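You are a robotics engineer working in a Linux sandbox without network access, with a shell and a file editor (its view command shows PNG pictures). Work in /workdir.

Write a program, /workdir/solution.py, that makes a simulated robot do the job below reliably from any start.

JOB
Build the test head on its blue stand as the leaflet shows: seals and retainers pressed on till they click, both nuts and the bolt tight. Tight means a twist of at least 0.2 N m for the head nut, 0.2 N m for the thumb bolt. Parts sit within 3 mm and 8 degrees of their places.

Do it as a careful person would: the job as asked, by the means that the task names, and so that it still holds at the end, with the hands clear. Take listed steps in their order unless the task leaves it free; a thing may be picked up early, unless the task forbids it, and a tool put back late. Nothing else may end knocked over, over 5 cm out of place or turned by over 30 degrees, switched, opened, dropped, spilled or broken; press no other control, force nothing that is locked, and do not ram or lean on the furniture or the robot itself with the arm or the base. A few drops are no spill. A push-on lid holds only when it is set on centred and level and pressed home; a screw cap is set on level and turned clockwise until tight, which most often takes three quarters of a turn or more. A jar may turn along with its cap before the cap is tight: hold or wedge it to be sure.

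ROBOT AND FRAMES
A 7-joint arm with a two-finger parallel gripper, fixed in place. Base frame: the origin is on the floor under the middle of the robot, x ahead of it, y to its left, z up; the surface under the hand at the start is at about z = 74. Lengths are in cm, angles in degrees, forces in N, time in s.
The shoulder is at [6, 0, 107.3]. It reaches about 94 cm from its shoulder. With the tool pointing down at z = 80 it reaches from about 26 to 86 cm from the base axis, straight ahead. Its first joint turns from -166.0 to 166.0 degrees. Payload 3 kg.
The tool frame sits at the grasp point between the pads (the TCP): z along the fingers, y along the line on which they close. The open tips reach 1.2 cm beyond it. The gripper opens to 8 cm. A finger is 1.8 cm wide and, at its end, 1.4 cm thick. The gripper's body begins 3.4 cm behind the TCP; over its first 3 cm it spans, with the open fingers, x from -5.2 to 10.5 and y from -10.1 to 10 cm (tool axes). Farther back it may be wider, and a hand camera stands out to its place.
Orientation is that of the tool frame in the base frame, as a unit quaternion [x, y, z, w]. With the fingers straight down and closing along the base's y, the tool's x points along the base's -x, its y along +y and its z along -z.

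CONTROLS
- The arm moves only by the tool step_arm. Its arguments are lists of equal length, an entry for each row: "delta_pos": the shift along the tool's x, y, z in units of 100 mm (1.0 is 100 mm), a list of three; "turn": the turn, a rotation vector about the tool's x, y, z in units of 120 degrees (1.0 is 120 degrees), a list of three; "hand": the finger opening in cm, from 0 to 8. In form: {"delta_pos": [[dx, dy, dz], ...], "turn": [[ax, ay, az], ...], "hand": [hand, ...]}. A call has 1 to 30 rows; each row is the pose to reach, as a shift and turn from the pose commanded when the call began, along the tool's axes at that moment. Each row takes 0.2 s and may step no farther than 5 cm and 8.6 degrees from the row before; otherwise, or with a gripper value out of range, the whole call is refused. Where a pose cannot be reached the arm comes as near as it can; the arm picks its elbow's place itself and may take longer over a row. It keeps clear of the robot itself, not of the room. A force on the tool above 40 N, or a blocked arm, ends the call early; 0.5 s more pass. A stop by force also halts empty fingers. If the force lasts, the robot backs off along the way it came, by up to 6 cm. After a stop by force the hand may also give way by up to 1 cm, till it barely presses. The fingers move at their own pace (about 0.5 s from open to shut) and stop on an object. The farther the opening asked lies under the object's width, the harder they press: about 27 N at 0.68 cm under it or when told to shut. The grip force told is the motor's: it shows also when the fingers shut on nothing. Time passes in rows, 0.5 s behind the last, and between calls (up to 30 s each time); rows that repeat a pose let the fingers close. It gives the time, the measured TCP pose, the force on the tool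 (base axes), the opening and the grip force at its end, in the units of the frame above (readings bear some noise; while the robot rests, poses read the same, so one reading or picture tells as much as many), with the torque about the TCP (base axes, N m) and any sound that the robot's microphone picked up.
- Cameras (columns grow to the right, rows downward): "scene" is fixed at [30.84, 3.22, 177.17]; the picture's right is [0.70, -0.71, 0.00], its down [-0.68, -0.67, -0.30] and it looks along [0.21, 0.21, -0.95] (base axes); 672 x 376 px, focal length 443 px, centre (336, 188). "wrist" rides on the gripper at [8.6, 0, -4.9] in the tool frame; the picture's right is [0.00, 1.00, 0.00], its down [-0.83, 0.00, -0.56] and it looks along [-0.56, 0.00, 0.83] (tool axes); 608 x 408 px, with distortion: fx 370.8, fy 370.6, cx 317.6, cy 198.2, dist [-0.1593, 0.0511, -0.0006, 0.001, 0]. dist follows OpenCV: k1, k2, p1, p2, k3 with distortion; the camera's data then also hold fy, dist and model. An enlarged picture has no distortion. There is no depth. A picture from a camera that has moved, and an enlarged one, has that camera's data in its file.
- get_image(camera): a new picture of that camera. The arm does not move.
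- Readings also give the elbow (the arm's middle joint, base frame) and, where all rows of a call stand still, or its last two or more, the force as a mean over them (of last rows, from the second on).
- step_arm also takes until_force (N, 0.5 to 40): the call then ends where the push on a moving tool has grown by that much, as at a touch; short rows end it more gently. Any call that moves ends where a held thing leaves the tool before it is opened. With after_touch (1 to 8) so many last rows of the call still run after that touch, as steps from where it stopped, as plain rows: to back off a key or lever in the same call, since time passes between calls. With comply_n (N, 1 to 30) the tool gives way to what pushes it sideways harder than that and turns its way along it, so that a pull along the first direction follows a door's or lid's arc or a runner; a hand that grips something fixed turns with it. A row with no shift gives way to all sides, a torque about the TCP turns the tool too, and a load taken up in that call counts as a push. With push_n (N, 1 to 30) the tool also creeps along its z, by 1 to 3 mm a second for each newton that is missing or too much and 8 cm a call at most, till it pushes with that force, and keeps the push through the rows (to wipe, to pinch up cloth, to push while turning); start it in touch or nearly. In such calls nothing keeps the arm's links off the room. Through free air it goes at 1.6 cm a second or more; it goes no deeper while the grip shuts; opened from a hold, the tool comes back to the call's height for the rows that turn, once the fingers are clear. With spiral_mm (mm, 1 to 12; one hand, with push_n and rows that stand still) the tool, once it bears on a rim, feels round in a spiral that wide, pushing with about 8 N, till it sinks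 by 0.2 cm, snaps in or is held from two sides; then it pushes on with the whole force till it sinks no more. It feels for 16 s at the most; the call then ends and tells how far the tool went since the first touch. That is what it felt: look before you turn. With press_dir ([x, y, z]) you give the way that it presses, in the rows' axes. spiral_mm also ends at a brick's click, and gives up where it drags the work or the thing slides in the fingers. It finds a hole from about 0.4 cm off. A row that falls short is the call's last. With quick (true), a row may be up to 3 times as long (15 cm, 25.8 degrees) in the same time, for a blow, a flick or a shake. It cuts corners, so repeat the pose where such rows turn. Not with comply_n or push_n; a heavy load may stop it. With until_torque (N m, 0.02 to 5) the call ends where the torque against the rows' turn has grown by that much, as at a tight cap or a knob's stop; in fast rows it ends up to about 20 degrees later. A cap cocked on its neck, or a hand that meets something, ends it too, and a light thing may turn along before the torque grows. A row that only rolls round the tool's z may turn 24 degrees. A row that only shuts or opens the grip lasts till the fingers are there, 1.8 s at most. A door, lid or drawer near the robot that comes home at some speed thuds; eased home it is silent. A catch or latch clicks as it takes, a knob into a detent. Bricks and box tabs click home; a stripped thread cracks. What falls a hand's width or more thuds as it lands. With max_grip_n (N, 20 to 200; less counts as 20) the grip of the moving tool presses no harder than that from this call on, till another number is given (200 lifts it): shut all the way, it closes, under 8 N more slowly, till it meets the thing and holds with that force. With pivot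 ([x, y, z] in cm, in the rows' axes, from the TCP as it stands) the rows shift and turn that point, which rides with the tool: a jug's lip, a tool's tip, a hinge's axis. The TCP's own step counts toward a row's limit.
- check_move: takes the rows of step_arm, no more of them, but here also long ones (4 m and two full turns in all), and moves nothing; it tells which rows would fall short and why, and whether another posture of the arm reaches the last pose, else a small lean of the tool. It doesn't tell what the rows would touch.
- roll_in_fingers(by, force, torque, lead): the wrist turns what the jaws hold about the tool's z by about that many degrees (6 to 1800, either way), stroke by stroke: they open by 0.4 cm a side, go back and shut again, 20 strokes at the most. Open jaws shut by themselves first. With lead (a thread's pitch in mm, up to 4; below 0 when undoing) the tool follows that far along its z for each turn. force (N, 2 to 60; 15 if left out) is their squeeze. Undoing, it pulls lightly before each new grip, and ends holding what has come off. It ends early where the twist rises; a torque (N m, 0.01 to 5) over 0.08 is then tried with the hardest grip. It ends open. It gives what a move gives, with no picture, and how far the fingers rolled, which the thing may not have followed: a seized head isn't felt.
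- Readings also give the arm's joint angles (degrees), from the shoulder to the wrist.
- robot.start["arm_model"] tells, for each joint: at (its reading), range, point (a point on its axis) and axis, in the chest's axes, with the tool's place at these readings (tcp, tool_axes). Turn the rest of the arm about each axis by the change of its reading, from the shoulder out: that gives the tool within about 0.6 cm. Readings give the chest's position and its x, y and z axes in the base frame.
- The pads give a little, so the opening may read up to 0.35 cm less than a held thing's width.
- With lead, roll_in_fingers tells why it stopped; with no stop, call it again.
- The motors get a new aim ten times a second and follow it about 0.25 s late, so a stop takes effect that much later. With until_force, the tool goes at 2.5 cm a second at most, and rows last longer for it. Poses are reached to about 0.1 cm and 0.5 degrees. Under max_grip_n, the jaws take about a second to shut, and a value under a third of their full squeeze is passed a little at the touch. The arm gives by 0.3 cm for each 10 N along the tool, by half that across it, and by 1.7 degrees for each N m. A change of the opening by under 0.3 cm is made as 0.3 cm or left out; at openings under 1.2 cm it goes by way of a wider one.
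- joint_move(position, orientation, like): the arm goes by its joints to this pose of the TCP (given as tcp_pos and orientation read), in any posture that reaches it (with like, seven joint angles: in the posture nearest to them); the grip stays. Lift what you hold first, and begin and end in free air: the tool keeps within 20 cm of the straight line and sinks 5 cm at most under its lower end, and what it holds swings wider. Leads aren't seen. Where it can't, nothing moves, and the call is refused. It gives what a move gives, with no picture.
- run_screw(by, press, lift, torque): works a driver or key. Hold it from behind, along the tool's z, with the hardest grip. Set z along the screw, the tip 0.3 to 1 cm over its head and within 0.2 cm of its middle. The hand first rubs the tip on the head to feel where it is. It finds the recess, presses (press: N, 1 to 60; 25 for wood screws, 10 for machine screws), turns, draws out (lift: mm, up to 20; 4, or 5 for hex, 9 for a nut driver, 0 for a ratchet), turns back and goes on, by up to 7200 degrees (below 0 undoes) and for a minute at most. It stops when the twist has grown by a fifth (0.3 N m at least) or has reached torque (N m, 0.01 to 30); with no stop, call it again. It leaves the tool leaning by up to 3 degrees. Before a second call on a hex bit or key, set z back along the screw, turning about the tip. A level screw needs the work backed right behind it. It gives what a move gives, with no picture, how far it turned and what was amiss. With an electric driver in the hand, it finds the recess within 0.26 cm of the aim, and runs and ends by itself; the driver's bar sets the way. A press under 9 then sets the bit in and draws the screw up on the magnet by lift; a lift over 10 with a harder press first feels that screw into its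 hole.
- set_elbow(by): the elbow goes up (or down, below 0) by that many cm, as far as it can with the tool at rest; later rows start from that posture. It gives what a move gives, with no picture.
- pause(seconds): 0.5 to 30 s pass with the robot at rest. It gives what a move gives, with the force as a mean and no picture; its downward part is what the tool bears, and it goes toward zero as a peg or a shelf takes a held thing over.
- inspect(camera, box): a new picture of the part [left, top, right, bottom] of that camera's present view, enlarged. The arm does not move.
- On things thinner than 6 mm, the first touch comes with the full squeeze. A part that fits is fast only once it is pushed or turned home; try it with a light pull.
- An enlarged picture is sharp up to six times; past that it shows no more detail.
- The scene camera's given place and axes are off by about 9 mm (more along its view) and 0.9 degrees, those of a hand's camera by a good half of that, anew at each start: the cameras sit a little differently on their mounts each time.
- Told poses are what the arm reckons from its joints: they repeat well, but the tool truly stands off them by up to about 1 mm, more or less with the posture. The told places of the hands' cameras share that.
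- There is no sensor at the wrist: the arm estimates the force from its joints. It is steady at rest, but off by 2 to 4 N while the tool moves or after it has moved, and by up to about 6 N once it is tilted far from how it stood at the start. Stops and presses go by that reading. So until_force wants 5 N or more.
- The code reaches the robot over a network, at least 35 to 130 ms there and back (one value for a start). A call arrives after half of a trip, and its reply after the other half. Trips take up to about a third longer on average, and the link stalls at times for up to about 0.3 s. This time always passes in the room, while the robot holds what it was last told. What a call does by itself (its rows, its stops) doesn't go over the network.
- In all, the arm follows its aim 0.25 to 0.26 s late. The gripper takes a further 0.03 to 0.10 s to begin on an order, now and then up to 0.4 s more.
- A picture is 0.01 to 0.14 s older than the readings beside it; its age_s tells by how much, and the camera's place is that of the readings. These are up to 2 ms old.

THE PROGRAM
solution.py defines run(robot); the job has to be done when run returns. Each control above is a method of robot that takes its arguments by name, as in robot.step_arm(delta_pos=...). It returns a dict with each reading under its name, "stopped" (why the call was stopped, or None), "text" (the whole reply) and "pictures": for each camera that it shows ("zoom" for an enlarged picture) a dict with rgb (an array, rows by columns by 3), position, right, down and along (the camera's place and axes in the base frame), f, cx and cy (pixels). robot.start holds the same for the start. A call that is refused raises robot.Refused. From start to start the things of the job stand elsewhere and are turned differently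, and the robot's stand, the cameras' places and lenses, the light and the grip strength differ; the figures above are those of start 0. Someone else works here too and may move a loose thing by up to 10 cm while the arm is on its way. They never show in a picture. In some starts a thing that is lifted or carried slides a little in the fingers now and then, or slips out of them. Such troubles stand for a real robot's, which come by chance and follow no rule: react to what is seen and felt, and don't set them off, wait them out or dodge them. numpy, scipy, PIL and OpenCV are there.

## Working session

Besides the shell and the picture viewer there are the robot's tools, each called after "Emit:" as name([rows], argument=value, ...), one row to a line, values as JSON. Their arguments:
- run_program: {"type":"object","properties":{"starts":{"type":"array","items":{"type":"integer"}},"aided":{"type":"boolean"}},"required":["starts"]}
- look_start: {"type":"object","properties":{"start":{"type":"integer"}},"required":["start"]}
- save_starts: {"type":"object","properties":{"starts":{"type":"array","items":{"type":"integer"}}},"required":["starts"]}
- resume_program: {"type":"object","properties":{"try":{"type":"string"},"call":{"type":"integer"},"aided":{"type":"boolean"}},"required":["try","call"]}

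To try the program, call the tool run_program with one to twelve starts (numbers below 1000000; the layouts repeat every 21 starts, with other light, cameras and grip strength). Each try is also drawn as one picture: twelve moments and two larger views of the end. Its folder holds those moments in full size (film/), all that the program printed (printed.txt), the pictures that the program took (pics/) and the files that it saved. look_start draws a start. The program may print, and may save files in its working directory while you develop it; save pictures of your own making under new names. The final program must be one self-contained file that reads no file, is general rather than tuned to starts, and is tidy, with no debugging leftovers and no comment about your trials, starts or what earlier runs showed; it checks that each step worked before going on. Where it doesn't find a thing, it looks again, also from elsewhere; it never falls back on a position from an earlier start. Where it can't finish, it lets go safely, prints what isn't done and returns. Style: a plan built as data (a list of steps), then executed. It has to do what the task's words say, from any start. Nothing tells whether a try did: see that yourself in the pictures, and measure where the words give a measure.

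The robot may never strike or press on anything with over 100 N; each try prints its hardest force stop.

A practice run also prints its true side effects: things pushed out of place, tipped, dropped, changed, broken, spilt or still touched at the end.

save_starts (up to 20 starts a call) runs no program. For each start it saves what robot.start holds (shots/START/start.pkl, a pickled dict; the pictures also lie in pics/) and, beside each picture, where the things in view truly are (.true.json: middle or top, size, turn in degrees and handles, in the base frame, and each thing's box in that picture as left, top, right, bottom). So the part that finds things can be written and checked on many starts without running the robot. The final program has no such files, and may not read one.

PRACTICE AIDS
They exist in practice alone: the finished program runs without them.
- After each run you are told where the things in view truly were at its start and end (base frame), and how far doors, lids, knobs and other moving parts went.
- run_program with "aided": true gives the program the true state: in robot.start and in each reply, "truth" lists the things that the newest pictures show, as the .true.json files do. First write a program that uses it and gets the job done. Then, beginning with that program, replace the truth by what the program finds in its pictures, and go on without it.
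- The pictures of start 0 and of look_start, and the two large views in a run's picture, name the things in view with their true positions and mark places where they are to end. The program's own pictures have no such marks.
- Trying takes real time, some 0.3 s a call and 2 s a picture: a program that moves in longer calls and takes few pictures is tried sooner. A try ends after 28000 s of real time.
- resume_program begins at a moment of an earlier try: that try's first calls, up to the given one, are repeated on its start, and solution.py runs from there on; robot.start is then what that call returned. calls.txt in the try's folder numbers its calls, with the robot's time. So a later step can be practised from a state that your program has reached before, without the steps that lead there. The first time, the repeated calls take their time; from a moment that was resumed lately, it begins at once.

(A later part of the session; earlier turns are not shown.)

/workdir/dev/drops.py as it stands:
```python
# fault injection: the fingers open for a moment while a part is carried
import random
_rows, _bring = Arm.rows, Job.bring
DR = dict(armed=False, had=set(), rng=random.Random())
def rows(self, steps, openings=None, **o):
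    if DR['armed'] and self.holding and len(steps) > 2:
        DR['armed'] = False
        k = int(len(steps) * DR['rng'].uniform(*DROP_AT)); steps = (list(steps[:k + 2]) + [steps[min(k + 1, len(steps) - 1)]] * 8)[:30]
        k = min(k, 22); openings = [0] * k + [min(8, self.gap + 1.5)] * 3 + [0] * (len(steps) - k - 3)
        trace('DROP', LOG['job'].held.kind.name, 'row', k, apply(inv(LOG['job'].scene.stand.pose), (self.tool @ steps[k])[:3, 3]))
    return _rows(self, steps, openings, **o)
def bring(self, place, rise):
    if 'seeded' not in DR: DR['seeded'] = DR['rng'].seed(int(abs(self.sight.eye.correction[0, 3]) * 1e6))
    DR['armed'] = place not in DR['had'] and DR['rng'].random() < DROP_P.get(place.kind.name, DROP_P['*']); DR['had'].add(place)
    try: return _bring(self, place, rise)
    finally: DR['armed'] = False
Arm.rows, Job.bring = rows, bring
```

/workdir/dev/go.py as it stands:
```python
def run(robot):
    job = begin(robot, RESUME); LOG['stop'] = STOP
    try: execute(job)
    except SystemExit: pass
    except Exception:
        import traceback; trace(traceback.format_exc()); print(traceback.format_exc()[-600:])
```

```bash
cd /workdir; ls src dev; wc -l src/*; cat dev/mk.sh; cat dev/build.sh; cat dev/mkd.sh
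```

```text
dev:
an1.py
armlib.py
build.sh
cal2.pkl
data.py
devlib.py
drops.py
e1.py
e2.py
e3.py
e4.py
ed.py
feat.py
feat2.py
go.py
jobof.py
lg.sh
lib0.py
m1.py
m2.py
m3.py
m4.py
m5.py
m6.py
m7.py
m8.py
m9.py
mech.py
mk.sh
mkd.sh
mont.py
off.py
offjob.py
rect.py
sheet.py
short.py
show.py
src_031
src_035
src_040
src_old
t1.py
t2.py
t2b.py
t3.py
t4.py
t5.py
t6.py
t7.py
track.py
trueC.pk
x1.py
x10.py
x11.py
x12.py
x2.py
x3.py
x4.py
x5.py
x6.py
x7.py
x8.py
x9.py

src:
a_head.py
b_geom.py
c_parts.py
d_view.py
e_arm.py
f_scene.py
g_eye.py
h_parts_finding.py
h_sight.py
i_grasps.py
j_job.py
k_plan.py
    17 src/a_head.py
   229 src/b_geom.py
   210 src/c_parts.py
   208 src/d_view.py
   131 src/e_arm.py
   193 src/f_scene.py
    68 src/g_eye.py
   170 src/h_parts_finding.py
   402 src/h_sight.py
   224 src/i_grasps.py
   401 src/j_job.py
    67 src/k_plan.py
  2320 total
#!/bin/bash
# mk.sh [stop step] [resume state]
cd /workdir; R=None; [ -n "$2" ] && R="'$2'"; echo "STOP, RESUME = ${1:-99}, $R" > /tmp/opt.py; dev/build.sh dev/devlib.py /tmp/opt.py dev/go.py
#!/bin/bash
# build.sh [extra files]: concatenates the sources into solution.py
cd /workdir; cat src/*.py "$@" > solution.py; python3 -c "import solution"
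#!/bin/bash
# mkd.sh "DROP_P dict" "DROP_AT" [stop] [resume]
cd /workdir; R=None; [ -n "$4" ] && R="'$4'"; echo "STOP, RESUME, DROP_P, DROP_AT = ${3:-99}, $R, $1, $2" > /tmp/opt.py; dev/build.sh dev/devlib.py /tmp/opt.py dev/drops.py dev/go.py
```

```bash
cd /workdir; cat src/a_head.py src/b_geom.py src/c_parts.py
```

```text
"""Builds the test head on its stand, as the leaflet shows.

Lengths are in cm, angles in degrees, forces in N; poses are 4 x 4 matrices in the base frame.
Parts are found and measured by fitting their edges to wrist camera pictures; grasps and paths
are chosen with a clearance model of the hand. PLAN, at the end, lists the steps.
"""
from collections import Counter
from dataclasses import dataclass, field, replace
from functools import cached_property

import cv2
import numpy as np
from numpy.linalg import inv, norm
from scipy.optimize import least_squares
from scipy.spatial import ConvexHull, KDTree
from scipy.spatial.transform import Rotation


# ---------------------------------------------------------------- poses

X, Y, Z = np.eye(3)


class Trouble(Exception):
    """A step did not work as meant."""


class Slip(Trouble):
    """What the fingers held is no longer between them as it was."""


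def unit(v):
    return v / np.maximum(norm(v, axis=-1, keepdims=True), 1e-12)


def spin(rotvec):
    """Rotation matrix for a rotation vector in degrees."""
    return cv2.Rodrigues(np.radians(np.asarray(rotvec, float)))[0]


def rotvec(rot):
    return Rotation.from_matrix(rot).as_rotvec(degrees=True)


def true_axes(rot):
    """The rotation nearest to a matrix whose entries were rounded."""
    left, _, right = np.linalg.svd(rot)
    return left @ right


def pose(at=(0, 0, 0), rot=np.eye(3)):
    out = np.eye(4)
    out[:3, :3], out[:3, 3] = rot, at
    return out


def apply(frame, points):
    return np.asarray(points, float) @ frame[:3, :3].T + frame[:3, 3]


def shifted(frame, by):
    return pose(frame[:3, 3] + by, frame[:3, :3])


def angle(a, b):
    return np.degrees(np.arctan2(norm(np.cross(a, b)), a @ b))


def swing(a, b):
    """The smallest rotation that takes direction a to direction b."""
    axis = np.cross(a, b)
    if norm(axis) < 1e-9:
        axis = np.cross(a, X if abs(a[0]) < 0.9 else Y)
    return spin(unit(axis) * angle(a, b))


def heading(v):
    return np.degrees(np.arctan2(v[1], v[0]))


def wrap(degrees):
    return (degrees + 180) % 360 - 180


def between(a, b, share):
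    turn = spin(rotvec(b[:3, :3] @ a[:3, :3].T) * share)
    return pose(a[:3, 3] + (b[:3, 3] - a[:3, 3]) * share, turn @ a[:3, :3])


def spread(a, b, step):
    """Evenly spaced points inside the stretch from a to b."""
    count = max(1, round(norm(b - a) / step))
    return a + np.outer((np.arange(count) + 0.5) / count, b - a)


# ---------------------------------------------------------------- solids

class Lathe:
    """A solid of revolution about z, from a profile of (radius, height) pairs."""

    def __init__(self, *profile, outline=False):
        self.profile, self.outline = np.array(profile, float), outline      # outline: it shows no creases
        way = unit(np.diff(self.profile, axis=0))
        sharp = np.r_[True, (way[1:] * way[:-1]).sum(1) < 0.9, True][:len(profile)]
        self.rings = self.profile[sharp & (self.profile[:, 0] > 0)]
        self.spans = np.c_[self.profile[:-1], self.profile[1:]]

    @staticmethod
    def circles(rings, step):
        counts = np.maximum(8, 2 * np.pi * rings[:, 0] / step).astype(int)
        turn = np.concatenate([(np.arange(n) + 0.5) * 2 * np.pi / n for n in counts])
        r, z = np.repeat(rings, counts, axis=0).T
        cos, sin = np.cos(turn), np.sin(turn)
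        return np.c_[r * cos, r * sin, z], np.c_[-sin, cos, 0 * z]

    def edges(self, eye, step):
        """Points and tangents of the creases, and of the outline as seen from the eye."""
        points, tangents = self.circles(self.rings, step)
        if self.outline:
            behind = ~self.hides(points, unit(points - eye), 0.1)
            points, tangents = points[behind], tangents[behind]
        found = [(points, tangents)]
        far, toward = np.hypot(*eye[:2]), np.arctan2(eye[1], eye[0])
        for r0, z0, r1, z1 in self.spans[self.spans[:, 3] - self.spans[:, 1] > step / 2]:
            radius_at_eye = r0 + (r1 - r0) * (eye[2] - z0) / (z1 - z0)
            if abs(radius_at_eye) < far:
                for turn in toward + np.array([-1, 1]) * np.arccos(radius_at_eye / far):
                    out = np.array([np.cos(turn), np.sin(turn), 0])
                    a, b = out * r0 + Z * z0, out * r1 + Z * z1
                    points = spread(a, b, step)
                    found.append((points, np.tile(unit(b - a), (len(points), 1))))
        return [np.concatenate(column) for column in zip(*found)]

    def hides(self, points, rays, slack):
        """Which rays meet the solid, farther than slack from their start."""
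        r0, z0, r1, z1 = self.spans.T
        slope = (r1 - r0) / np.where(z1 == z0, 1e-9, z1 - z0)
        (px, py, pz), (dx, dy, dz) = points.T[:, :, None], rays.T[:, :, None]
        flat, hit = z1 == z0, np.zeros(len(points), bool)
        with np.errstate(all='ignore'):
            t = (z0[flat] - pz) / dz
            r = np.hypot(px + t * dx, py + t * dy)
            hit |= ((t > slack) & ((r - r0[flat]) * (r - r1[flat]) < 0)).any(1)
            r0, z0, z1, slope = r0[~flat], z0[~flat], z1[~flat], slope[~flat]
            here, growth = r0 + slope * (pz - z0), slope * dz
            a, b = dx * dx + dy * dy - growth ** 2, px * dx + py * dy - here * growth
            root = np.sqrt(b * b - a * (px * px + py * py - here ** 2))
            for t in ((-b - root) / a, (-b + root) / a):
                z = pz + t * dz
                hit |= ((t > slack) & ((z - z0) * (z - z1) < 0)).any(1)
        return hit

    def skin(self, step):
        rings = [spread(span[:2], span[2:], step) for span in self.spans]
        return self.circles(np.concatenate(rings + [self.rings]), step)[0]

    def pieces(self):
        """Sets of points whose convex hulls cover the solid."""
        turn = np.arange(24) * np.pi / 12
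        circle = np.c_[np.cos(turn), np.sin(turn), 0 * turn]
        return [np.r_[circle * r0 + Z * z0, circle * r1 + Z * z1] for r0, z0, r1, z1 in self.spans]


class Hull:
    """A convex solid, from its corners."""

    def __init__(self, corners):
        self.corners = np.array(corners, float)
        hull = ConvexHull(self.corners)
        self.planes, self.triangles = np.unique(hull.equations.round(6), axis=0), self.corners[hull.simplices]
        self.creases = [self.corners[np.delete(hull.simplices[i], k)]
                        for i, others in enumerate(hull.neighbors) for k, j in enumerate(others)
                        if i < j and hull.equations[i, :3] @ hull.equations[j, :3] < 0.95]

    def edges(self, eye, step):
        points = [spread(a, b, step) for a, b in self.creases]
        tangents = unit(np.array([b - a for a, b in self.creases]))
        return np.concatenate(points), np.repeat(tangents, [len(p) for p in points], axis=0)

    def hides(self, points, rays, slack):
        height = points @ self.planes[:, :3].T + self.planes[:, 3]
        rate = rays @ self.planes[:, :3].T
        t = -height / np.where(rate == 0, 1e-9, rate)
        enter, leave = np.where(rate < 0, t, -np.inf).max(1), np.where(rate >= 0, t, np.inf).min(1)
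        return leave > np.maximum(enter, 0) + slack

    def distances(self, points):
        """At least how far each point is outside; below 0 inside."""
        return (points @ self.planes[:, :3].T + self.planes[:, 3]).max(1)

    def skin(self, step):
        points = [self.corners, self.edges(None, step)[0]]
        for a, b, c in self.triangles:
            for share in spread(np.zeros(1), np.ones(1), step / max(norm(b - a), norm(c - a)))[:, 0]:
                points.append(spread(a + (b - a) * share, a + (c - a) * share, step))
        return np.concatenate(points)

    def pieces(self):
        return [self.corners]


def block(xs, ys, zs):
    return Hull([(x, y, z) for x in xs for y in ys for z in zs])


class Shape:
    """Solids, each with its pose; a bare solid stands at the origin."""

    def __init__(self, *solids):
        self.solids = [s if isinstance(s, tuple) else (s, np.eye(4)) for s in solids]
        self.skins = {}

    def __add__(self, other):
        return Shape(*self.solids, *other.solids)

    def at(self, frame):
        return Shape(*[(solid, frame @ own) for solid, own in self.solids])

    def hides(self, points, eye, slack=0.04):
        rays, hidden = unit(eye - points), np.zeros(len(points), bool)
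        for solid, own in self.solids:
            left = ~hidden
            hidden[left] = solid.hides(apply(inv(own), points[left]), rays[left] @ own[:3, :3], slack)
        return hidden

    def edges(self, eye, step):
        """Points and tangents of the edges as they appear from the eye, hidden ones included."""
        found = [(solid.edges(apply(inv(own), eye), step), own) for solid, own in self.solids]
        return (np.concatenate([apply(own, points) for (points, _), own in found]),
                np.concatenate([tangents @ own[:3, :3].T for (_, tangents), own in found]))

    def skin(self, step=0.3):
        """Points that cover the surface."""
        if step not in self.skins:
            points = np.concatenate([apply(own, s.skin(step)) for s, own in self.solids])
            if len(points) > 2000:
                points = points[np.unique((points / step).round(), axis=0, return_index=True)[1]]
            self.skins[step] = points
        return self.skins[step]

    def pieces(self):
        return [apply(own, piece) for solid, own in self.solids for piece in solid.pieces()]

    def wrapping(self):
        """A box that holds the shape."""
        return block(*zip(self.skin().min(0), self.skin().max(0)))


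# ---------------------------------------------------------------- the things of the job
# A part's origin is the middle of its foot, z up as it is built in. The stand's -y faces the robot.

BENCH = 74.0
PLATE = 3.6                 # top of the stand's plate, over the bench
POCKET = 0.3                # depth of the valve pockets
STEMS = [np.array([side * 2.1, -0.9, 0]) for side in (-1, 1)]
STUDS = [np.array([side * 6.6, 0, 0]) for side in (-1, 1)]
DOWELS = [np.array([side * 1.5, 1.72, 0]) for side in (-1, 1)]
POST = np.array([0, 1.72, 0])
PEDESTALS = [np.array([-9.0, y, 0]) for y in (-8, -2)]


def slab(x, y, low, high):
    return block((-x, x), (-y, y), (low, high))


def mouth(radius, height):
    """The rim of a hole in a level face."""
    return Lathe((radius, height), (radius - 0.01, height))


def pin(radius, low, high, tip, chamfer):
    return Lathe((radius, low), (radius, high - chamfer), (tip, high), (0, high))


def each(solid, places):
    return [(solid, pose(at)) for at in places]


def valve(radius):
    return Shape(Lathe((0, 0), (radius, 0), (radius, 0.17), (0.8, 0.6), (0.5, 1.05), (0.348, 1.7), (0.348, 7.4),
                       (0.28, 7.46), (0.28, 7.64), (0.348, 7.7), (0.348, 8.89), (0.25, 9), (0, 9)))


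def rocker(side):
    xs = (side * 1.65, side * 2.55)
    shaft = Lathe((0.5, 1.08), (0.5, 1.62), (0.845, 1.62), (0.845, 2.58), (0.5, 2.58), (0.5, 3.02), (0.42, 3.1),
                  (0, 3.1))
    return [(shaft, pose(Z * 6.39, spin(Y * 90 * side))),
            Hull([(x, y, z) for x in xs for y, z in ((-3.1, 5.62), (-3.1, 6.28), (-0.6, 5.73), (-0.6, 6.96))]),
            Hull([(x, y, z) for x in xs for y, z in ((2.0, 6.2), (2.0, 6.79), (0.6, 5.73), (0.6, 6.96))]),
            (Lathe((0, 5.65), (0.22, 5.65), (0.22, 7.48), (0, 7.48)), pose((side * 2.1, 1.6, 0)))]


CORNERS = [np.array([x, y, 1]) for x in (-1, 1) for y in (-1, 1)]
STAND = Shape(
    Hull([sign * corner for sign in CORNERS for corner in
          ((10.47, 5.5, 0.26), (10.19, 5.78, 0.26), (10.47, 5.5, 1.315), (10.19, 5.78, 1.315), (10.19, 5.5, 1.595))]),
    slab(8.44, 3.56, 1.595, PLATE - 0.025),
    *each(pin(0.395, PLATE, 7.38, 0.3, 0.1), STUDS),
    *each(pin(0.46, 1.595, 1.75, 0.46, 0.01), [sign * (9.36, 4.68, 0) for sign in CORNERS]),
    (mouth(1.74, PLATE), pose(STEMS[0])), (mouth(1.49, PLATE), pose(STEMS[1])))
BOARD_PEGS = Shape((Lathe((0.9, 0.8), (0.9, 5.78), (0.44, 5.78), (0.44, 4.8)), pose((8.6, 7.1, 0))),
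                   *each(pin(0.3, 0.8, 1.55, 0.18, 0.2), [(-3, 7.5, 0), (0, 7.5, 0)]))
BOARD = BOARD_PEGS + Shape(slab(12.48, 11.48, 0, 0.8), *each(Lathe((0.9, 0.8), (0.9, 1.5), (0, 1.5)), PEDESTALS))
LEAFLET = Shape(Hull([(x, y, z) for x in (-21.1, 21.1) for y, z in ((0, 0), (0.2, 0), (14.4, 26.6), (14.5, 26.4))]))

HEAD = Shape(
    slab(4.58, 2.75, 0, 3.6), (mouth(0.545, 3.6), pose(POST)),
    *[block((side * 4.58, side * 8.06), (-1.46, 1.46), (0, 2.06)) for side in (-1, 1)],
    *each(mouth(0.455, 2.06), STUDS), *each(pin(0.3, 3.6, 4.52, 0.185, 0.2), DOWELS),
    *each(Lathe((0.575, 3.6), (0.575, 4.72), (0.515, 4.78), (0.39, 4.78), (0.39, 3.8)), STEMS))
NUT = Shape(Lathe((0.435, 0), (0.855, 0), (0.855, 0.5), (1.3, 0.5), (1.3, 1.39), (1.24, 1.45), (0.535, 1.45),
                  (0.435, 1.34), (0.435, 0)))
SEAT = Shape(Lathe((0.62, 0), (1.348, 0), (1.348, 0.3), (1.293, 0.355), (0.84, 0.355), (0.84, 0.58), (0.76, 0.66),
                   (0.67, 0.66), (0.62, 0.61), (0.62, 0)))
SEAL = Shape(Lathe((0.66, 0), (0.775, 0), (0.775, 0.42), (0.725, 0.485), (0.775, 0.55), (0.775, 0.94),
                   (0.675, 1.045), (0.49, 1.045), (0.39, 0.945), (0.39, 0.55), (0.5, 0.45), (0.61, 0.45),
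                   (0.61, 0.05), (0.66, 0)))
SPRING = Shape(Lathe((0.92, 0), (1.12, 0), (1.19, 0.1), (1.19, 3.1), (1.12, 3.2), (0.92, 3.2), (0.92, 0)))
SPRING_OUTLINE = Shape(Lathe((0, 0), (1.12, 0), (1.19, 0.1), (1.19, 3.1), (1.12, 3.2), (0, 3.2), outline=True))
RETAINER = Shape(Lathe((0.41, 0), (0.8, 0), (0.8, 0.38), (1.247, 0.38), (1.247, 0.945), (1.19, 1), (0.576, 1),
                       (0.576, 1.005), (0.41, 1.005), (0.41, 0)))
CAP = Shape(Lathe((0, 0.6), (0.39, 0.6), (0.39, 0.1), (0.495, 0), (0.62, 0), (0.65, 0.03), (0.65, 0.55), (0.6, 0.605),
                  (0.65, 0.66), (0.65, 0.915), (0.554, 1.02), (0, 1.02)))
CARRIER = Shape(slab(2.17, 0.97, 0, 1.07), slab(1.08, 0.975, 1.07, 7.38), mouth(0.655, 7.383),
                *each(mouth(0.33, 1.07), [(-1.5, 0, 0), (1.5, 0, 0)]), *rocker(-1), *rocker(1))
BOLT = Shape(Lathe((0, 0), (0.27, 0), (0.39, 0.15), (0.39, 8.13), (0.69, 8.13), (0.775, 8.21), (0.775, 8.82),
                   (1.2, 8.82), (1.28, 8.9), (1.28, 9.82), (1.2, 9.9), (0, 9.9)))


@dataclass(eq=False)
class Grip:
    """The pads close on the line from a to b, along across; on a round part, from any side."""
    a: np.ndarray
    b: np.ndarray
    width: float
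    across: np.ndarray = None


def band(low, high, width, across=None):
    return Grip(Z * low, Z * high, width, across)


def faces(height):
    """A grip on the two ends of a round part."""
    return Grip(Z * height / 2, Z * height / 2, height, Z)


@dataclass(eq=False)
class Kind:
    name: str
    shape: Shape
    count: int = 1
    colour: str = ''
    leans: tuple = ()       # the leans at which it may come to rest
    steady: tuple = 1e-6    # it falls back on its foot from this lean; or from these, along x and y
    tips: float = 0.0       # how high over its foot the finger tips end when it is built in
    grips: tuple = ()       # the first is the one it is built in with
    core: float = None      # how high over its foot it looks thickest, if not in the middle
    shank: str = ''         # the colour of a long part away from where it is thickest
    slant: float = 0.0      # how far the fingers may slant from its axis when it is built in
    decks: tuple = ()       # its level tops: middle x and y, half sizes, height

    @property
    def round(self):
        return len(self.shape.solids) == 1

    @cached_property
    def middle(self):
        return (self.shape.skin().min(0) + self.shape.skin().max(0)) / 2

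    @cached_property
    def size(self):
        return np.ptp(self.shape.skin(), axis=0).max()

    @property
    def least(self):
        """The score from which a fit counts as a sighting."""
        return 0.35 if self.size < 4 else 0.28

    @property
    def thickest(self):
        return self.middle if self.core is None else Z * self.core

    def tipping(self, ups):
        """How near it is to tipping over with these of its directions upward; below 1 it comes to stand."""
        leans = np.degrees(np.arccos(np.clip(abs(ups[..., 2]) if self is SPRINGS else ups[..., 2], -1, 1)))
        return (leans + 0.01) * norm(unit(ups[..., :2] + 1e-9) / self.steady, axis=-1)


STANDS = Kind('stand', STAND, decks=((0, 0, 10.4, 5.7, 1.6), (0, 0, 8.5, 3.6, PLATE)))
BOARDS = Kind('kitting board', BOARD, decks=((0, 0, 12.5, 11.5, 0.8), *[(*at[:2], 0.7, 0.7, 1.5) for at in PEDESTALS]))
LEAFLETS = Kind('leaflet', LEAFLET)
ANY = (0, 22, 45, 65, 90, 120, 152, 180)
INTAKE = Kind('intake valve', valve(1.6), 1, 'steel', (0, 92, 98), 22, 7.3, (band(3, 8.9, 0.7),), 0.3, 'steel')
EXHAUST = Kind('exhaust valve', valve(1.35), 1, 'black', (0, 91, 97), 20, 7.3, (band(3, 8.9, 0.7),), 0.3, 'black')
HEADS = Kind('cylinder head', HEAD, 1, 'steel', (0,), 15, 2.8, (band(0.5, 3.55, 5.6, Y),),
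             decks=((0, 0, 8.1, 1.5, 2.0), (0, 0, 4.6, 2.8, 3.6)))
NUTS = Kind('head nut', NUT, 2, 'brass', ANY, 30, 0.7, (band(0.5, 1.4, 2.62), faces(1.45)))
SEATS = Kind('spring seat', SEAT, 2, 'brass', ANY, 70, 0.0, (band(0, 0.33, 2.7),))
SEALS = Kind('stem seal', SEAL, 2, 'green', ANY, 35, 0.45, (band(0, 0.95, 1.55), faces(1.045)))
SPRINGS = Kind('valve spring', SPRING, 2, 'red', (0, 25, 70, 90), 22, 1.7, (band(0.2, 3.0, 2.38), faces(3.2)))
RETAINERS = Kind('spring retainer', RETAINER, 2, 'black', ANY, 30, 0.42, (band(0.38, 0.96, 2.5),))
CAPS = Kind('lash cap', CAP, 2, 'steel', ANY, 32, 0.3, (band(0, 0.92, 1.3), faces(1.02)))
CARRIERS = Kind('rocker carrier', CARRIER, 1, 'orange', (0, 72, 82, 98), (18, 9), 5.8,
                (band(1.5, 7.3, 1.95, Y), band(1.5, 5.2, 2.16, X), band(6.0, 6.8, 6.2, X)))
BOLTS = Kind('thumb bolt', BOLT, 1, 'black', (84, 90, 180), tips=8.9,
             grips=(band(8.85, 9.87, 2.6), band(1, 8, 0.78)), core=9.3, shank='steel', slant=52)


@dataclass(eq=False)
class Thing:
    kind: Kind
    pose: np.ndarray
    loose: bool = True
    score: float = 0.0      # how well it matched the picture it was found in
    failures: int = 0       # how often the hand has gone for it
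    eyes: list = field(default_factory=list)    # from where it has been examined

    @property
    def shape(self):
        return self.kind.shape.at(self.pose)

    @property
    def skin(self):
        return apply(self.pose, self.kind.shape.skin(0.8 if self.kind.shape is LEAFLET else 0.3))

    @property
    def middle(self):
        return apply(self.pose, self.kind.middle)

    @property
    def merit(self):
        """Its score for comparing it with other kinds; a long part is not easily mistaken."""
        return self.score + 0.1 * (self.kind.size > 4)

    @property
    def lean(self):
        return angle(self.pose[:3, 2], Z)


# The hand in tool axes; a finger has the face of its pad at y = 0.
TIP = 1.2
FINGER = Shape(block((-0.9, 0.9), (0, 1.45), (-0.55, TIP)),
               Hull([(x, y, z) for x in (-1, 1) for y, z in
                     ((0.1, -0.55), (1.5, 0), (2.7, -2.2), (2.7, -3.4), (0.1, -3.4))]))
BODY = Shape(Hull([sign * corner for sign in CORNERS for corner in
                   ((1.95, 10.2, -3.35), (2.25, 10.3, -4.2), (2.25, 10.3, -10))]),
             slab(3.3, 3.3, -10, -5), slab(6, 6, -30, -10), block((-5.4, -2.2), (-2.05, 2.05), (-10, -4.4)),
             block((2.2, 10.9), (-1.5, 1.5), (-10, -7.1)),
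             Hull([(x, y, z) for y in (-1.5, 1.5) for x, z in ((6.3, -7.1), (9.75, -4.75), (10.9, -6.3), (10.9, -7.1))]))
MOUNT = pose((8.6, 0, -4.9), spin(Y * -34.25) @ spin(Z * 90))


def fingers(gap):
    return FINGER.at(pose(Y * gap / 2)) + FINGER.at(pose(-Y * gap / 2, spin(Z * 180)))
```

```bash
cd /workdir; cat src/d_view.py src/e_arm.py
```

```text
# ---------------------------------------------------------------- fitting shapes to pictures

def nudged(frame, step):
    """The pose shifted by step[:3] and turned about its own origin by step[3:] (radians)."""
    return pose(frame[:3, 3] + step[:3], spin(np.degrees(step[3:])) @ frame[:3, :3])


def offset(frame, base):
    """The step that nudges base onto frame."""
    return np.r_[frame[:3, 3] - base[:3, 3], np.radians(rotvec(frame[:3, :3] @ base[:3, :3].T))]


def stiffness(shift, turn, axes=np.eye(3)):
    """Weight of a pose known to within shift (cm) and turn (degrees) along the given axes."""
    sigma = np.r_[np.broadcast_to(shift, 3), np.radians(np.broadcast_to(turn, 3))]
    both = np.kron(np.eye(2), axes)
    return both @ np.diag(sigma ** -2.0) @ both.T


def disc(radius):
    return cv2.getStructuringElement(cv2.MORPH_ELLIPSE, (2 * int(np.clip(round(radius), 1, 40)) + 1,) * 2)


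def grown(mask, radius):
    return cv2.dilate(mask.astype(np.uint8), disc(radius)) > 0


@dataclass
class Fit:
    pose: np.ndarray
    score: float = 0.0      # how much of the shape's edges the picture shows, 0 to 1
    weight: np.ndarray = field(default_factory=lambda: np.zeros((6, 6)))


@dataclass(eq=False)
class View:
    """A picture without distortion, and the pose of the camera that took it."""
    rgb: np.ndarray
    f: float
    centre: np.ndarray
    frame: np.ndarray
    tool: np.ndarray = None
    hand: Shape = field(default_factory=Shape)
    screen: Shape = field(default_factory=Shape)    # what may stand between the camera and the thing looked for

    def __post_init__(self):
        self.size, self.maps = np.array(self.rgb.shape[1::-1]), {}

    @property
    def eye(self):
        return self.frame[:3, 3]

    @cached_property
    def tone(self):
        return cv2.GaussianBlur(np.log(self.rgb.astype(np.float32) + 20), (0, 0), 0.9)

    def hues(self, blur):
        """Two numbers for the colour of each pixel, whatever its brightness."""
        return -np.diff(np.log(cv2.GaussianBlur(self.rgb.astype(np.float32), (0, 0), max(1.0, blur)) + 4), axis=2)

    def coarse(self, point, size=0.019):
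        """The picture shrunk, if need be, so that a pixel spans this size (cm) at the point."""
        share = self.pixel_size(point) / size
        if share > 0.9:
            return self
        rgb = cv2.resize(self.rgb, None, fx=share, fy=share, interpolation=cv2.INTER_AREA)
        return replace(self, rgb=rgb, f=self.f * share, centre=(self.centre + 0.5) * share - 0.5)

    def project(self, points):
        seen = apply(inv(self.frame), points)
        return self.centre + self.f * seen[..., :2] / np.maximum(seen[..., 2:], 0.5)

    def holds(self, pixels, border=2):
        return ((pixels > border) & (pixels < self.size - 1 - border)).all(-1)

    def pixel_size(self, point):
        return max(1.0, (point - self.eye) @ self.frame[:3, 2]) / self.f

    def on_level(self, pixels, height):
        """Where the rays through these pixels meet a level plane."""
        flat = (np.asarray(pixels) - self.centre) / self.f
        rays = np.concatenate([flat, np.ones_like(flat[..., :1])], -1) @ self.frame[:3, :3].T
        return self.eye + rays * (height - self.eye[2]) / np.minimum(rays[..., 2:], -1e-3)

    def ground(self, height):
        """Where the ray through each pixel meets a level plane."""
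        return self.on_level(np.stack(np.indices(self.size[::-1])[::-1], -1), height)

    def silhouette(self, shape):
        mask = np.zeros(self.size[::-1], np.uint8)
        for piece in shape.pieces():
            if ((piece - self.eye) @ self.frame[:3, 2]).max() > 0.5:
                corners = (self.project(piece) * 8).round().clip(-1e5, 1e5).astype(np.int32)
                cv2.fillConvexPoly(mask, cv2.convexHull(corners), 1, shift=3)
        return mask > 0

    def outline(self, shape, frame, spacing):
        """The shape's visible edge points, with their pixels and their normals in the picture."""
        shape = shape.at(frame)
        points, tangents = shape.edges(self.eye, spacing * self.pixel_size(frame[:3, 3]))
        pixels = self.project(points)
        along = self.project(points + 0.01 * tangents) - pixels
        keep = self.holds(pixels) & (norm(along, axis=1) > 0.002 / self.pixel_size(frame[:3, 3]))
        keep[keep] = ~(shape + self.screen).hides(points[keep], self.eye)
        return points[keep], pixels[keep], unit(along[keep]) @ [[0, 1], [-1, 0]]

    def crossings(self, pixels, normals, reach):
        """The strongest edges across each point: their distances in pixels, their weights 0 to 1."""
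        steps = np.arange(-reach - 2, reach + 3)
        line = pixels[:, None] + normals[:, None] * steps[:, None]
        sideways = (normals @ [[0, 1], [-1, 0]])[:, None]
        tones = sum(cv2.remap(self.tone, (line + s * sideways).astype(np.float32), None, cv2.INTER_LINEAR,
                              borderMode=cv2.BORDER_REPLICATE) for s in (-1.5, 0, 1.5)) / 3
        slope = norm(tones[:, 2:] - tones[:, :-2], axis=2) / 2
        left, middle, right = slope[:, :-2], slope[:, 1:-1], slope[:, 2:]
        strength = np.where((middle >= left) & (middle > right), middle, 0)
        where = steps[2:-2] + 0.5 * (right - left) / np.maximum(2 * middle - left - right, 1e-6)
        best = np.argsort(-strength, axis=1)[:, :6]
        strength = np.take_along_axis(strength, best, 1)
        return np.take_along_axis(where, best, 1), strength ** 2 / (strength ** 2 + 0.025 ** 2)

    def slopes(self, points, pixels, normals, origin):
        """How far each edge point moves along its normal, for each way of nudging the pose."""
        depth = (points - self.eye) @ self.frame[:3, 2]
        across = np.c_[normals * self.f, -((pixels - self.centre) * normals).sum(1)] / depth[:, None]
        across = across @ self.frame[:3, :3].T
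        return np.c_[across, np.cross(points - origin, across)]

    def edge_maps(self, cell):
        """For eight directions, how clearly an edge runs through each cell of so many pixels."""
        if cell not in self.maps:
            gx, gy = (cv2.Sobel(self.tone, -1, dx, 1 - dx, scale=1 / 8) for dx in (1, 0))
            xx, xy, yy = (cv2.blur((a * b).sum(2), (3, 3)) for a, b in ((gx, gx), (gx, gy), (gy, gy)))
            maps = []
            for turn in np.arange(8) * np.pi / 8:
                cos, sin = float(np.cos(turn)), float(np.sin(turn))
                share = ((cos * cos * xx + 2 * cos * sin * xy + sin * sin * yy) / (xx + yy + 0.013 ** 2)) ** 2
                pooled = cv2.dilate(share, np.ones((cell | 1, cell | 1)))[::cell, ::cell]
                maps.append(cv2.GaussianBlur(pooled, (0, 0), 0.6))
            self.maps[cell] = np.array(maps)
        return self.maps[cell]

    def seek(self, shape, guesses, radius, grain, level=False):
        """Slides each guess over the picture, by up to radius (cm), to where its edges match best."""
        size = self.pixel_size(guesses[0][:3, 3])
        cell = max(1, round(grain / size))
        span = int(radius / size / cell) + 1
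        maps = np.pad(self.edge_maps(cell), ((0, 0), (span, span + 1), (span, span + 1)))
        windows = np.lib.stride_tricks.sliding_window_view(maps, (2 * span + 1,) * 2, (1, 2))
        found = []
        for guess in guesses:
            points, pixels, normals = self.outline(shape, guess, max(4, 2 * cell))
            if len(points) < 8:
                continue
            column, row = np.round(pixels / cell).astype(int).T
            way = np.round(np.arctan2(normals[:, 1], normals[:, 0]) * 8 / np.pi).astype(int) % 8
            scores = windows[way, row, column].mean(0)
            slide = (np.array(np.unravel_index(scores.argmax(), scores.shape))[::-1] - span) * cell
            middle = points.mean(0)
            if level:
                move = self.on_level(self.project(middle) + slide, middle[2]) - middle
            else:
                move = self.frame[:3, :2] @ slide * self.pixel_size(middle)
            found.append(Fit(shifted(guess, move), float(scores.max())))
        return sorted(found, key=lambda fit: -fit.score)

    def fit(self, shape, start, hold, prior=None, reach=0.15):
        """Draws the shape onto the picture's edges from up to reach (cm) away; hold ties it to prior."""
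        prior = start if prior is None else prior
        result = Fit(start)
        first = np.clip(reach / self.pixel_size(start[:3, 3]), 3, 40)
        for span in (first, max(3, first / 2.5), 3):
            points, pixels, normals = self.outline(shape, result.pose, 4)
            if len(points) < 12:
                return Fit(result.pose)
            where, weights = self.crossings(pixels, normals, int(span) + 1)
            slopes = self.slopes(points, pixels, normals, result.pose[:3, 3])
            away, step = offset(result.pose, prior), np.zeros(6)
            trust = min(1.0, 60 / len(points))
            for blur in np.geomspace(span / 2, max(0.9, span / 6), 8):
                shares = weights * np.exp(-0.5 * ((where - (slopes @ step)[:, None]) / blur) ** 2)
                support = shares.max(1)
                shares /= shares.sum(1, keepdims=True) + 0.15
                weight = (slopes.T * shares.sum(1)) @ slopes * trust
                step = np.linalg.solve(weight + hold, slopes.T @ (shares * where).sum(1) * trust - hold @ away)
            result = Fit(nudged(result.pose, step), support.mean(), weight)
        return result

    @cached_property
    def ridges(self):
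        """The picture's edges as thin lines, each pixel with its strength from 0 to 1."""
        gx, gy = (cv2.Sobel(self.tone, -1, dx, 1 - dx, scale=1 / 8) for dx in (1, 0))
        thin = cv2.Canny((gx * 2000).astype(np.int16), (gy * 2000).astype(np.int16), 20, 30, L2gradient=True)
        square = (gx ** 2 + gy ** 2).sum(2)
        return (thin > 0) * square / (square + 0.04 ** 2)

    def drawing(self, shape, frame, width=2):
        """The pixels that lie within width of the shape's visible edges."""
        drawn = np.zeros(self.size[::-1], bool)
        column, row = self.outline(shape, frame, 2)[1].round().astype(int).T
        drawn[row, column] = True
        return grown(drawn, width)

    def explained(self, shape, frame, inside):
        """The share of the picture's edges within a mask that are edges of the shape."""
        ridges = self.ridges * inside
        return ridges[self.drawing(shape, frame)].sum() / (ridges.sum() + 1)


# ---------------------------------------------------------------- the arm

DOWN = np.diag([-1.0, 1.0, -1.0])   # fingers down, the camera on the side of -x
OPEN = 8.0
FOREARM = np.array([(0, 0), (0, 5), (0, 9.5), (-8, 8), (-16, 5), (-24, 0)])    # from the wrist, along axes 5 and 6
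FOREARM_RADIUS = 6.8        # balls of this size round those points cover the forearm


def upright(yaw, tilt=0.0):
    """Tool axes that close level; a tilt above 0 raises the camera."""
    return spin(Z * yaw) @ spin(Y * tilt) @ DOWN


class Chain:
    """The arm's joints: where they put the tool, and which angles reach a pose."""

    def __init__(self, start):
        model, chest = start['arm_model'], np.array(start['chest position'])
        self.zero, self.axes = np.array(model['at']), unit(np.array(model['axis']))
        self.points = np.array(model['point']) + chest
        self.tool = pose(np.array(model['tcp']) + chest, true_axes(np.array(model['tool_axes']).T))
        self.low, self.high = np.array(model['range']).T + np.array([[4], [-4]])

    def forward(self, joints):
        """For each row of angles: the tool's pose, and a point and the direction of each axis."""
        frames = np.tile(np.eye(4), (len(joints), 1, 1))
        points, axes = [], []
        for point, axis, turn in zip(self.points, self.axes, (joints - self.zero).T):
            points.append(frames[:, :3, :3] @ point + frames[:, :3, 3])
            axes.append(frames[:, :3, :3] @ axis)
            link = np.tile(np.eye(4), (len(joints), 1, 1))
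            link[:, :3, :3] = Rotation.from_rotvec(np.outer(turn, axis), degrees=True).as_matrix()
            link[:, :3, 3] = point - link[:, :3, :3] @ point
            frames = frames @ link
        return frames @ self.tool, np.stack(points, 1), np.stack(axes, 1)

    def forearm(self, joints):
        _, points, axes = self.forward(joints)
        return points[:, 5, None] + FOREARM @ axes[:, 4:6]

    def solve(self, tools):
        """Angles that reach these poses with the elbow up, and how far each posture is from a limit."""
        tools = np.asarray(tools)
        wrists = tools[:, :3, 3] - 20 * tools[:, :3, 2]
        joints = np.tile([0.0, 20, 0, 110, 0, 50, 0], (len(tools), 1))
        joints[:, 0] = np.degrees(np.arctan2(wrists[:, 1], wrists[:, 0]))
        yaws = np.degrees(np.arctan2(tools[:, 1, 1], tools[:, 0, 1])) - 90
        joints[:, 6] = wrap(joints[:, 0] - yaws + 45) - 45
        for count in range(24):
            reached, points, axes = self.forward(joints)
            turn = Rotation.from_matrix(tools[:, :3, :3] @ reached[:, :3, :3].transpose(0, 2, 1))
            error = np.c_[(tools - reached)[:, :3, 3] / 30, turn.as_rotvec()]
            if abs(error).max() < 1e-4:
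                break
            slope = np.concatenate([np.cross(axes, reached[:, None, :3, 3] - points) / 30, axes], 2)
            slope[:, 2] = 0
            step = np.linalg.solve(slope @ slope.transpose(0, 2, 1) + 1e-3 * np.eye(7), slope @ error[..., None])
            step = np.degrees(step[..., 0])
            joints += step * np.minimum(1, 25 / (abs(step).max(1, keepdims=True) + 1e-9))
            joints[:, 6] = wrap(joints[:, 6] + 45) - 45
            joints[:, :6] = np.clip(joints[:, :6], self.low[:6] - 1, self.high[:6] + 1)
        room = np.minimum(joints - self.low, self.high - joints)
        room[:, 3] = np.minimum(room[:, 3], joints[:, 3] - 33)      # the arm is stretched out at 27
        room[:, 4] = np.maximum(joints[:, 5] - 12, 6 - abs(joints[:, 4]))   # a straight wrist can't lean sideways
        return joints, np.where(abs(error).max(1) < 1e-3, room.min(1), -1)


class Arm:
    """Moves the tool along rows of poses and keeps the latest readings."""

    def __init__(self, robot):
        self.robot, self.chain = robot, Chain(robot.start)
        self.opening = OPEN
        self.holding = None     # the gap at which the fingers took what they carry
        self.clicks = []        # what was heard, and where: True for a click home, False for a pop
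        self.note(robot.start)

    def note(self, reply):
        self.tool = pose(reply['tcp_pos'], Rotation.from_quat(reply['orientation']).as_matrix())
        self.joints, self.gap = np.array(reply['joint angles']), reply['finger_gap']
        self.force, self.moment = np.array(reply['wrist_force']), np.array(reply['moment'])
        self.clicks += [('pop' not in sound, self.tool[:2, 3]) for sound in str(reply.get('heard')).split(',')
                        if any(word in sound for word in ('snap', 'click', 'pop'))]
        if self.holding and self.gap < self.holding - min(0.6, self.holding / 2):
            self.holding = None
            raise Slip('it slipped in the fingers')
        return reply

    def rows(self, steps, openings=None, **options):
        """One call of rows, each a pose in the axes of the tool as it is aimed now."""
        openings = np.broadcast_to(self.opening if openings is None else openings, len(steps))
        self.opening = float(np.clip(openings[-1], 0, OPEN))
        return self.note(self.robot.step_arm(
            delta_pos=[(step[:3, 3] / 10).tolist() for step in steps],
            turn=[(rotvec(step[:3, :3]) / 120).tolist() for step in steps],
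            hand=np.clip(openings, 0, OPEN).tolist(), **options))

    def follow(self, waypoints, pace=4.5, **options):
        """Goes through the waypoints by at most pace (cm) a row; the reply tells of a stop."""
        track = [self.tool]
        for point in waypoints:
            last = track[-1]
            turn = norm(rotvec(point[:3, :3] @ last[:3, :3].T))
            count = int(max(norm(point[:3, 3] - last[:3, 3]) / pace, turn / 7.5)) + 1
            track += [between(last, point, (k + 1) / count) for k in range(count)]
        aim, track = track[0], track[1:]
        while track:
            count = 1
            while count < min(30, len(track)) and norm(rotvec(track[count][:3, :3] @ aim[:3, :3].T)) < 150:
                count += 1
            reply = self.rows([inv(aim) @ point for point in track[:count]], **options)
            aim, track = track[count - 1], track[count:]
            if reply['stopped'] or norm(aim[:3, 3] - self.tool[:3, 3]) > 1.5:
                break
        return reply

    def grip(self, opening, **options):
        """Sets the fingers, with the tool at rest."""
        return self.rows([np.eye(4)], opening, **options)

    def take_posture(self, tool):
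        """Brings the elbow back up over the arm, with the tool at this pose."""
        joints, room = self.chain.solve([tool])
        if room[0] >= 0:
            try:
                self.note(self.robot.joint_move(position=tool[:3, 3].tolist(), like=joints[0].tolist(),
                                                orientation=Rotation.from_matrix(tool[:3, :3]).as_quat().tolist()))
            except self.robot.Refused:
                pass
```

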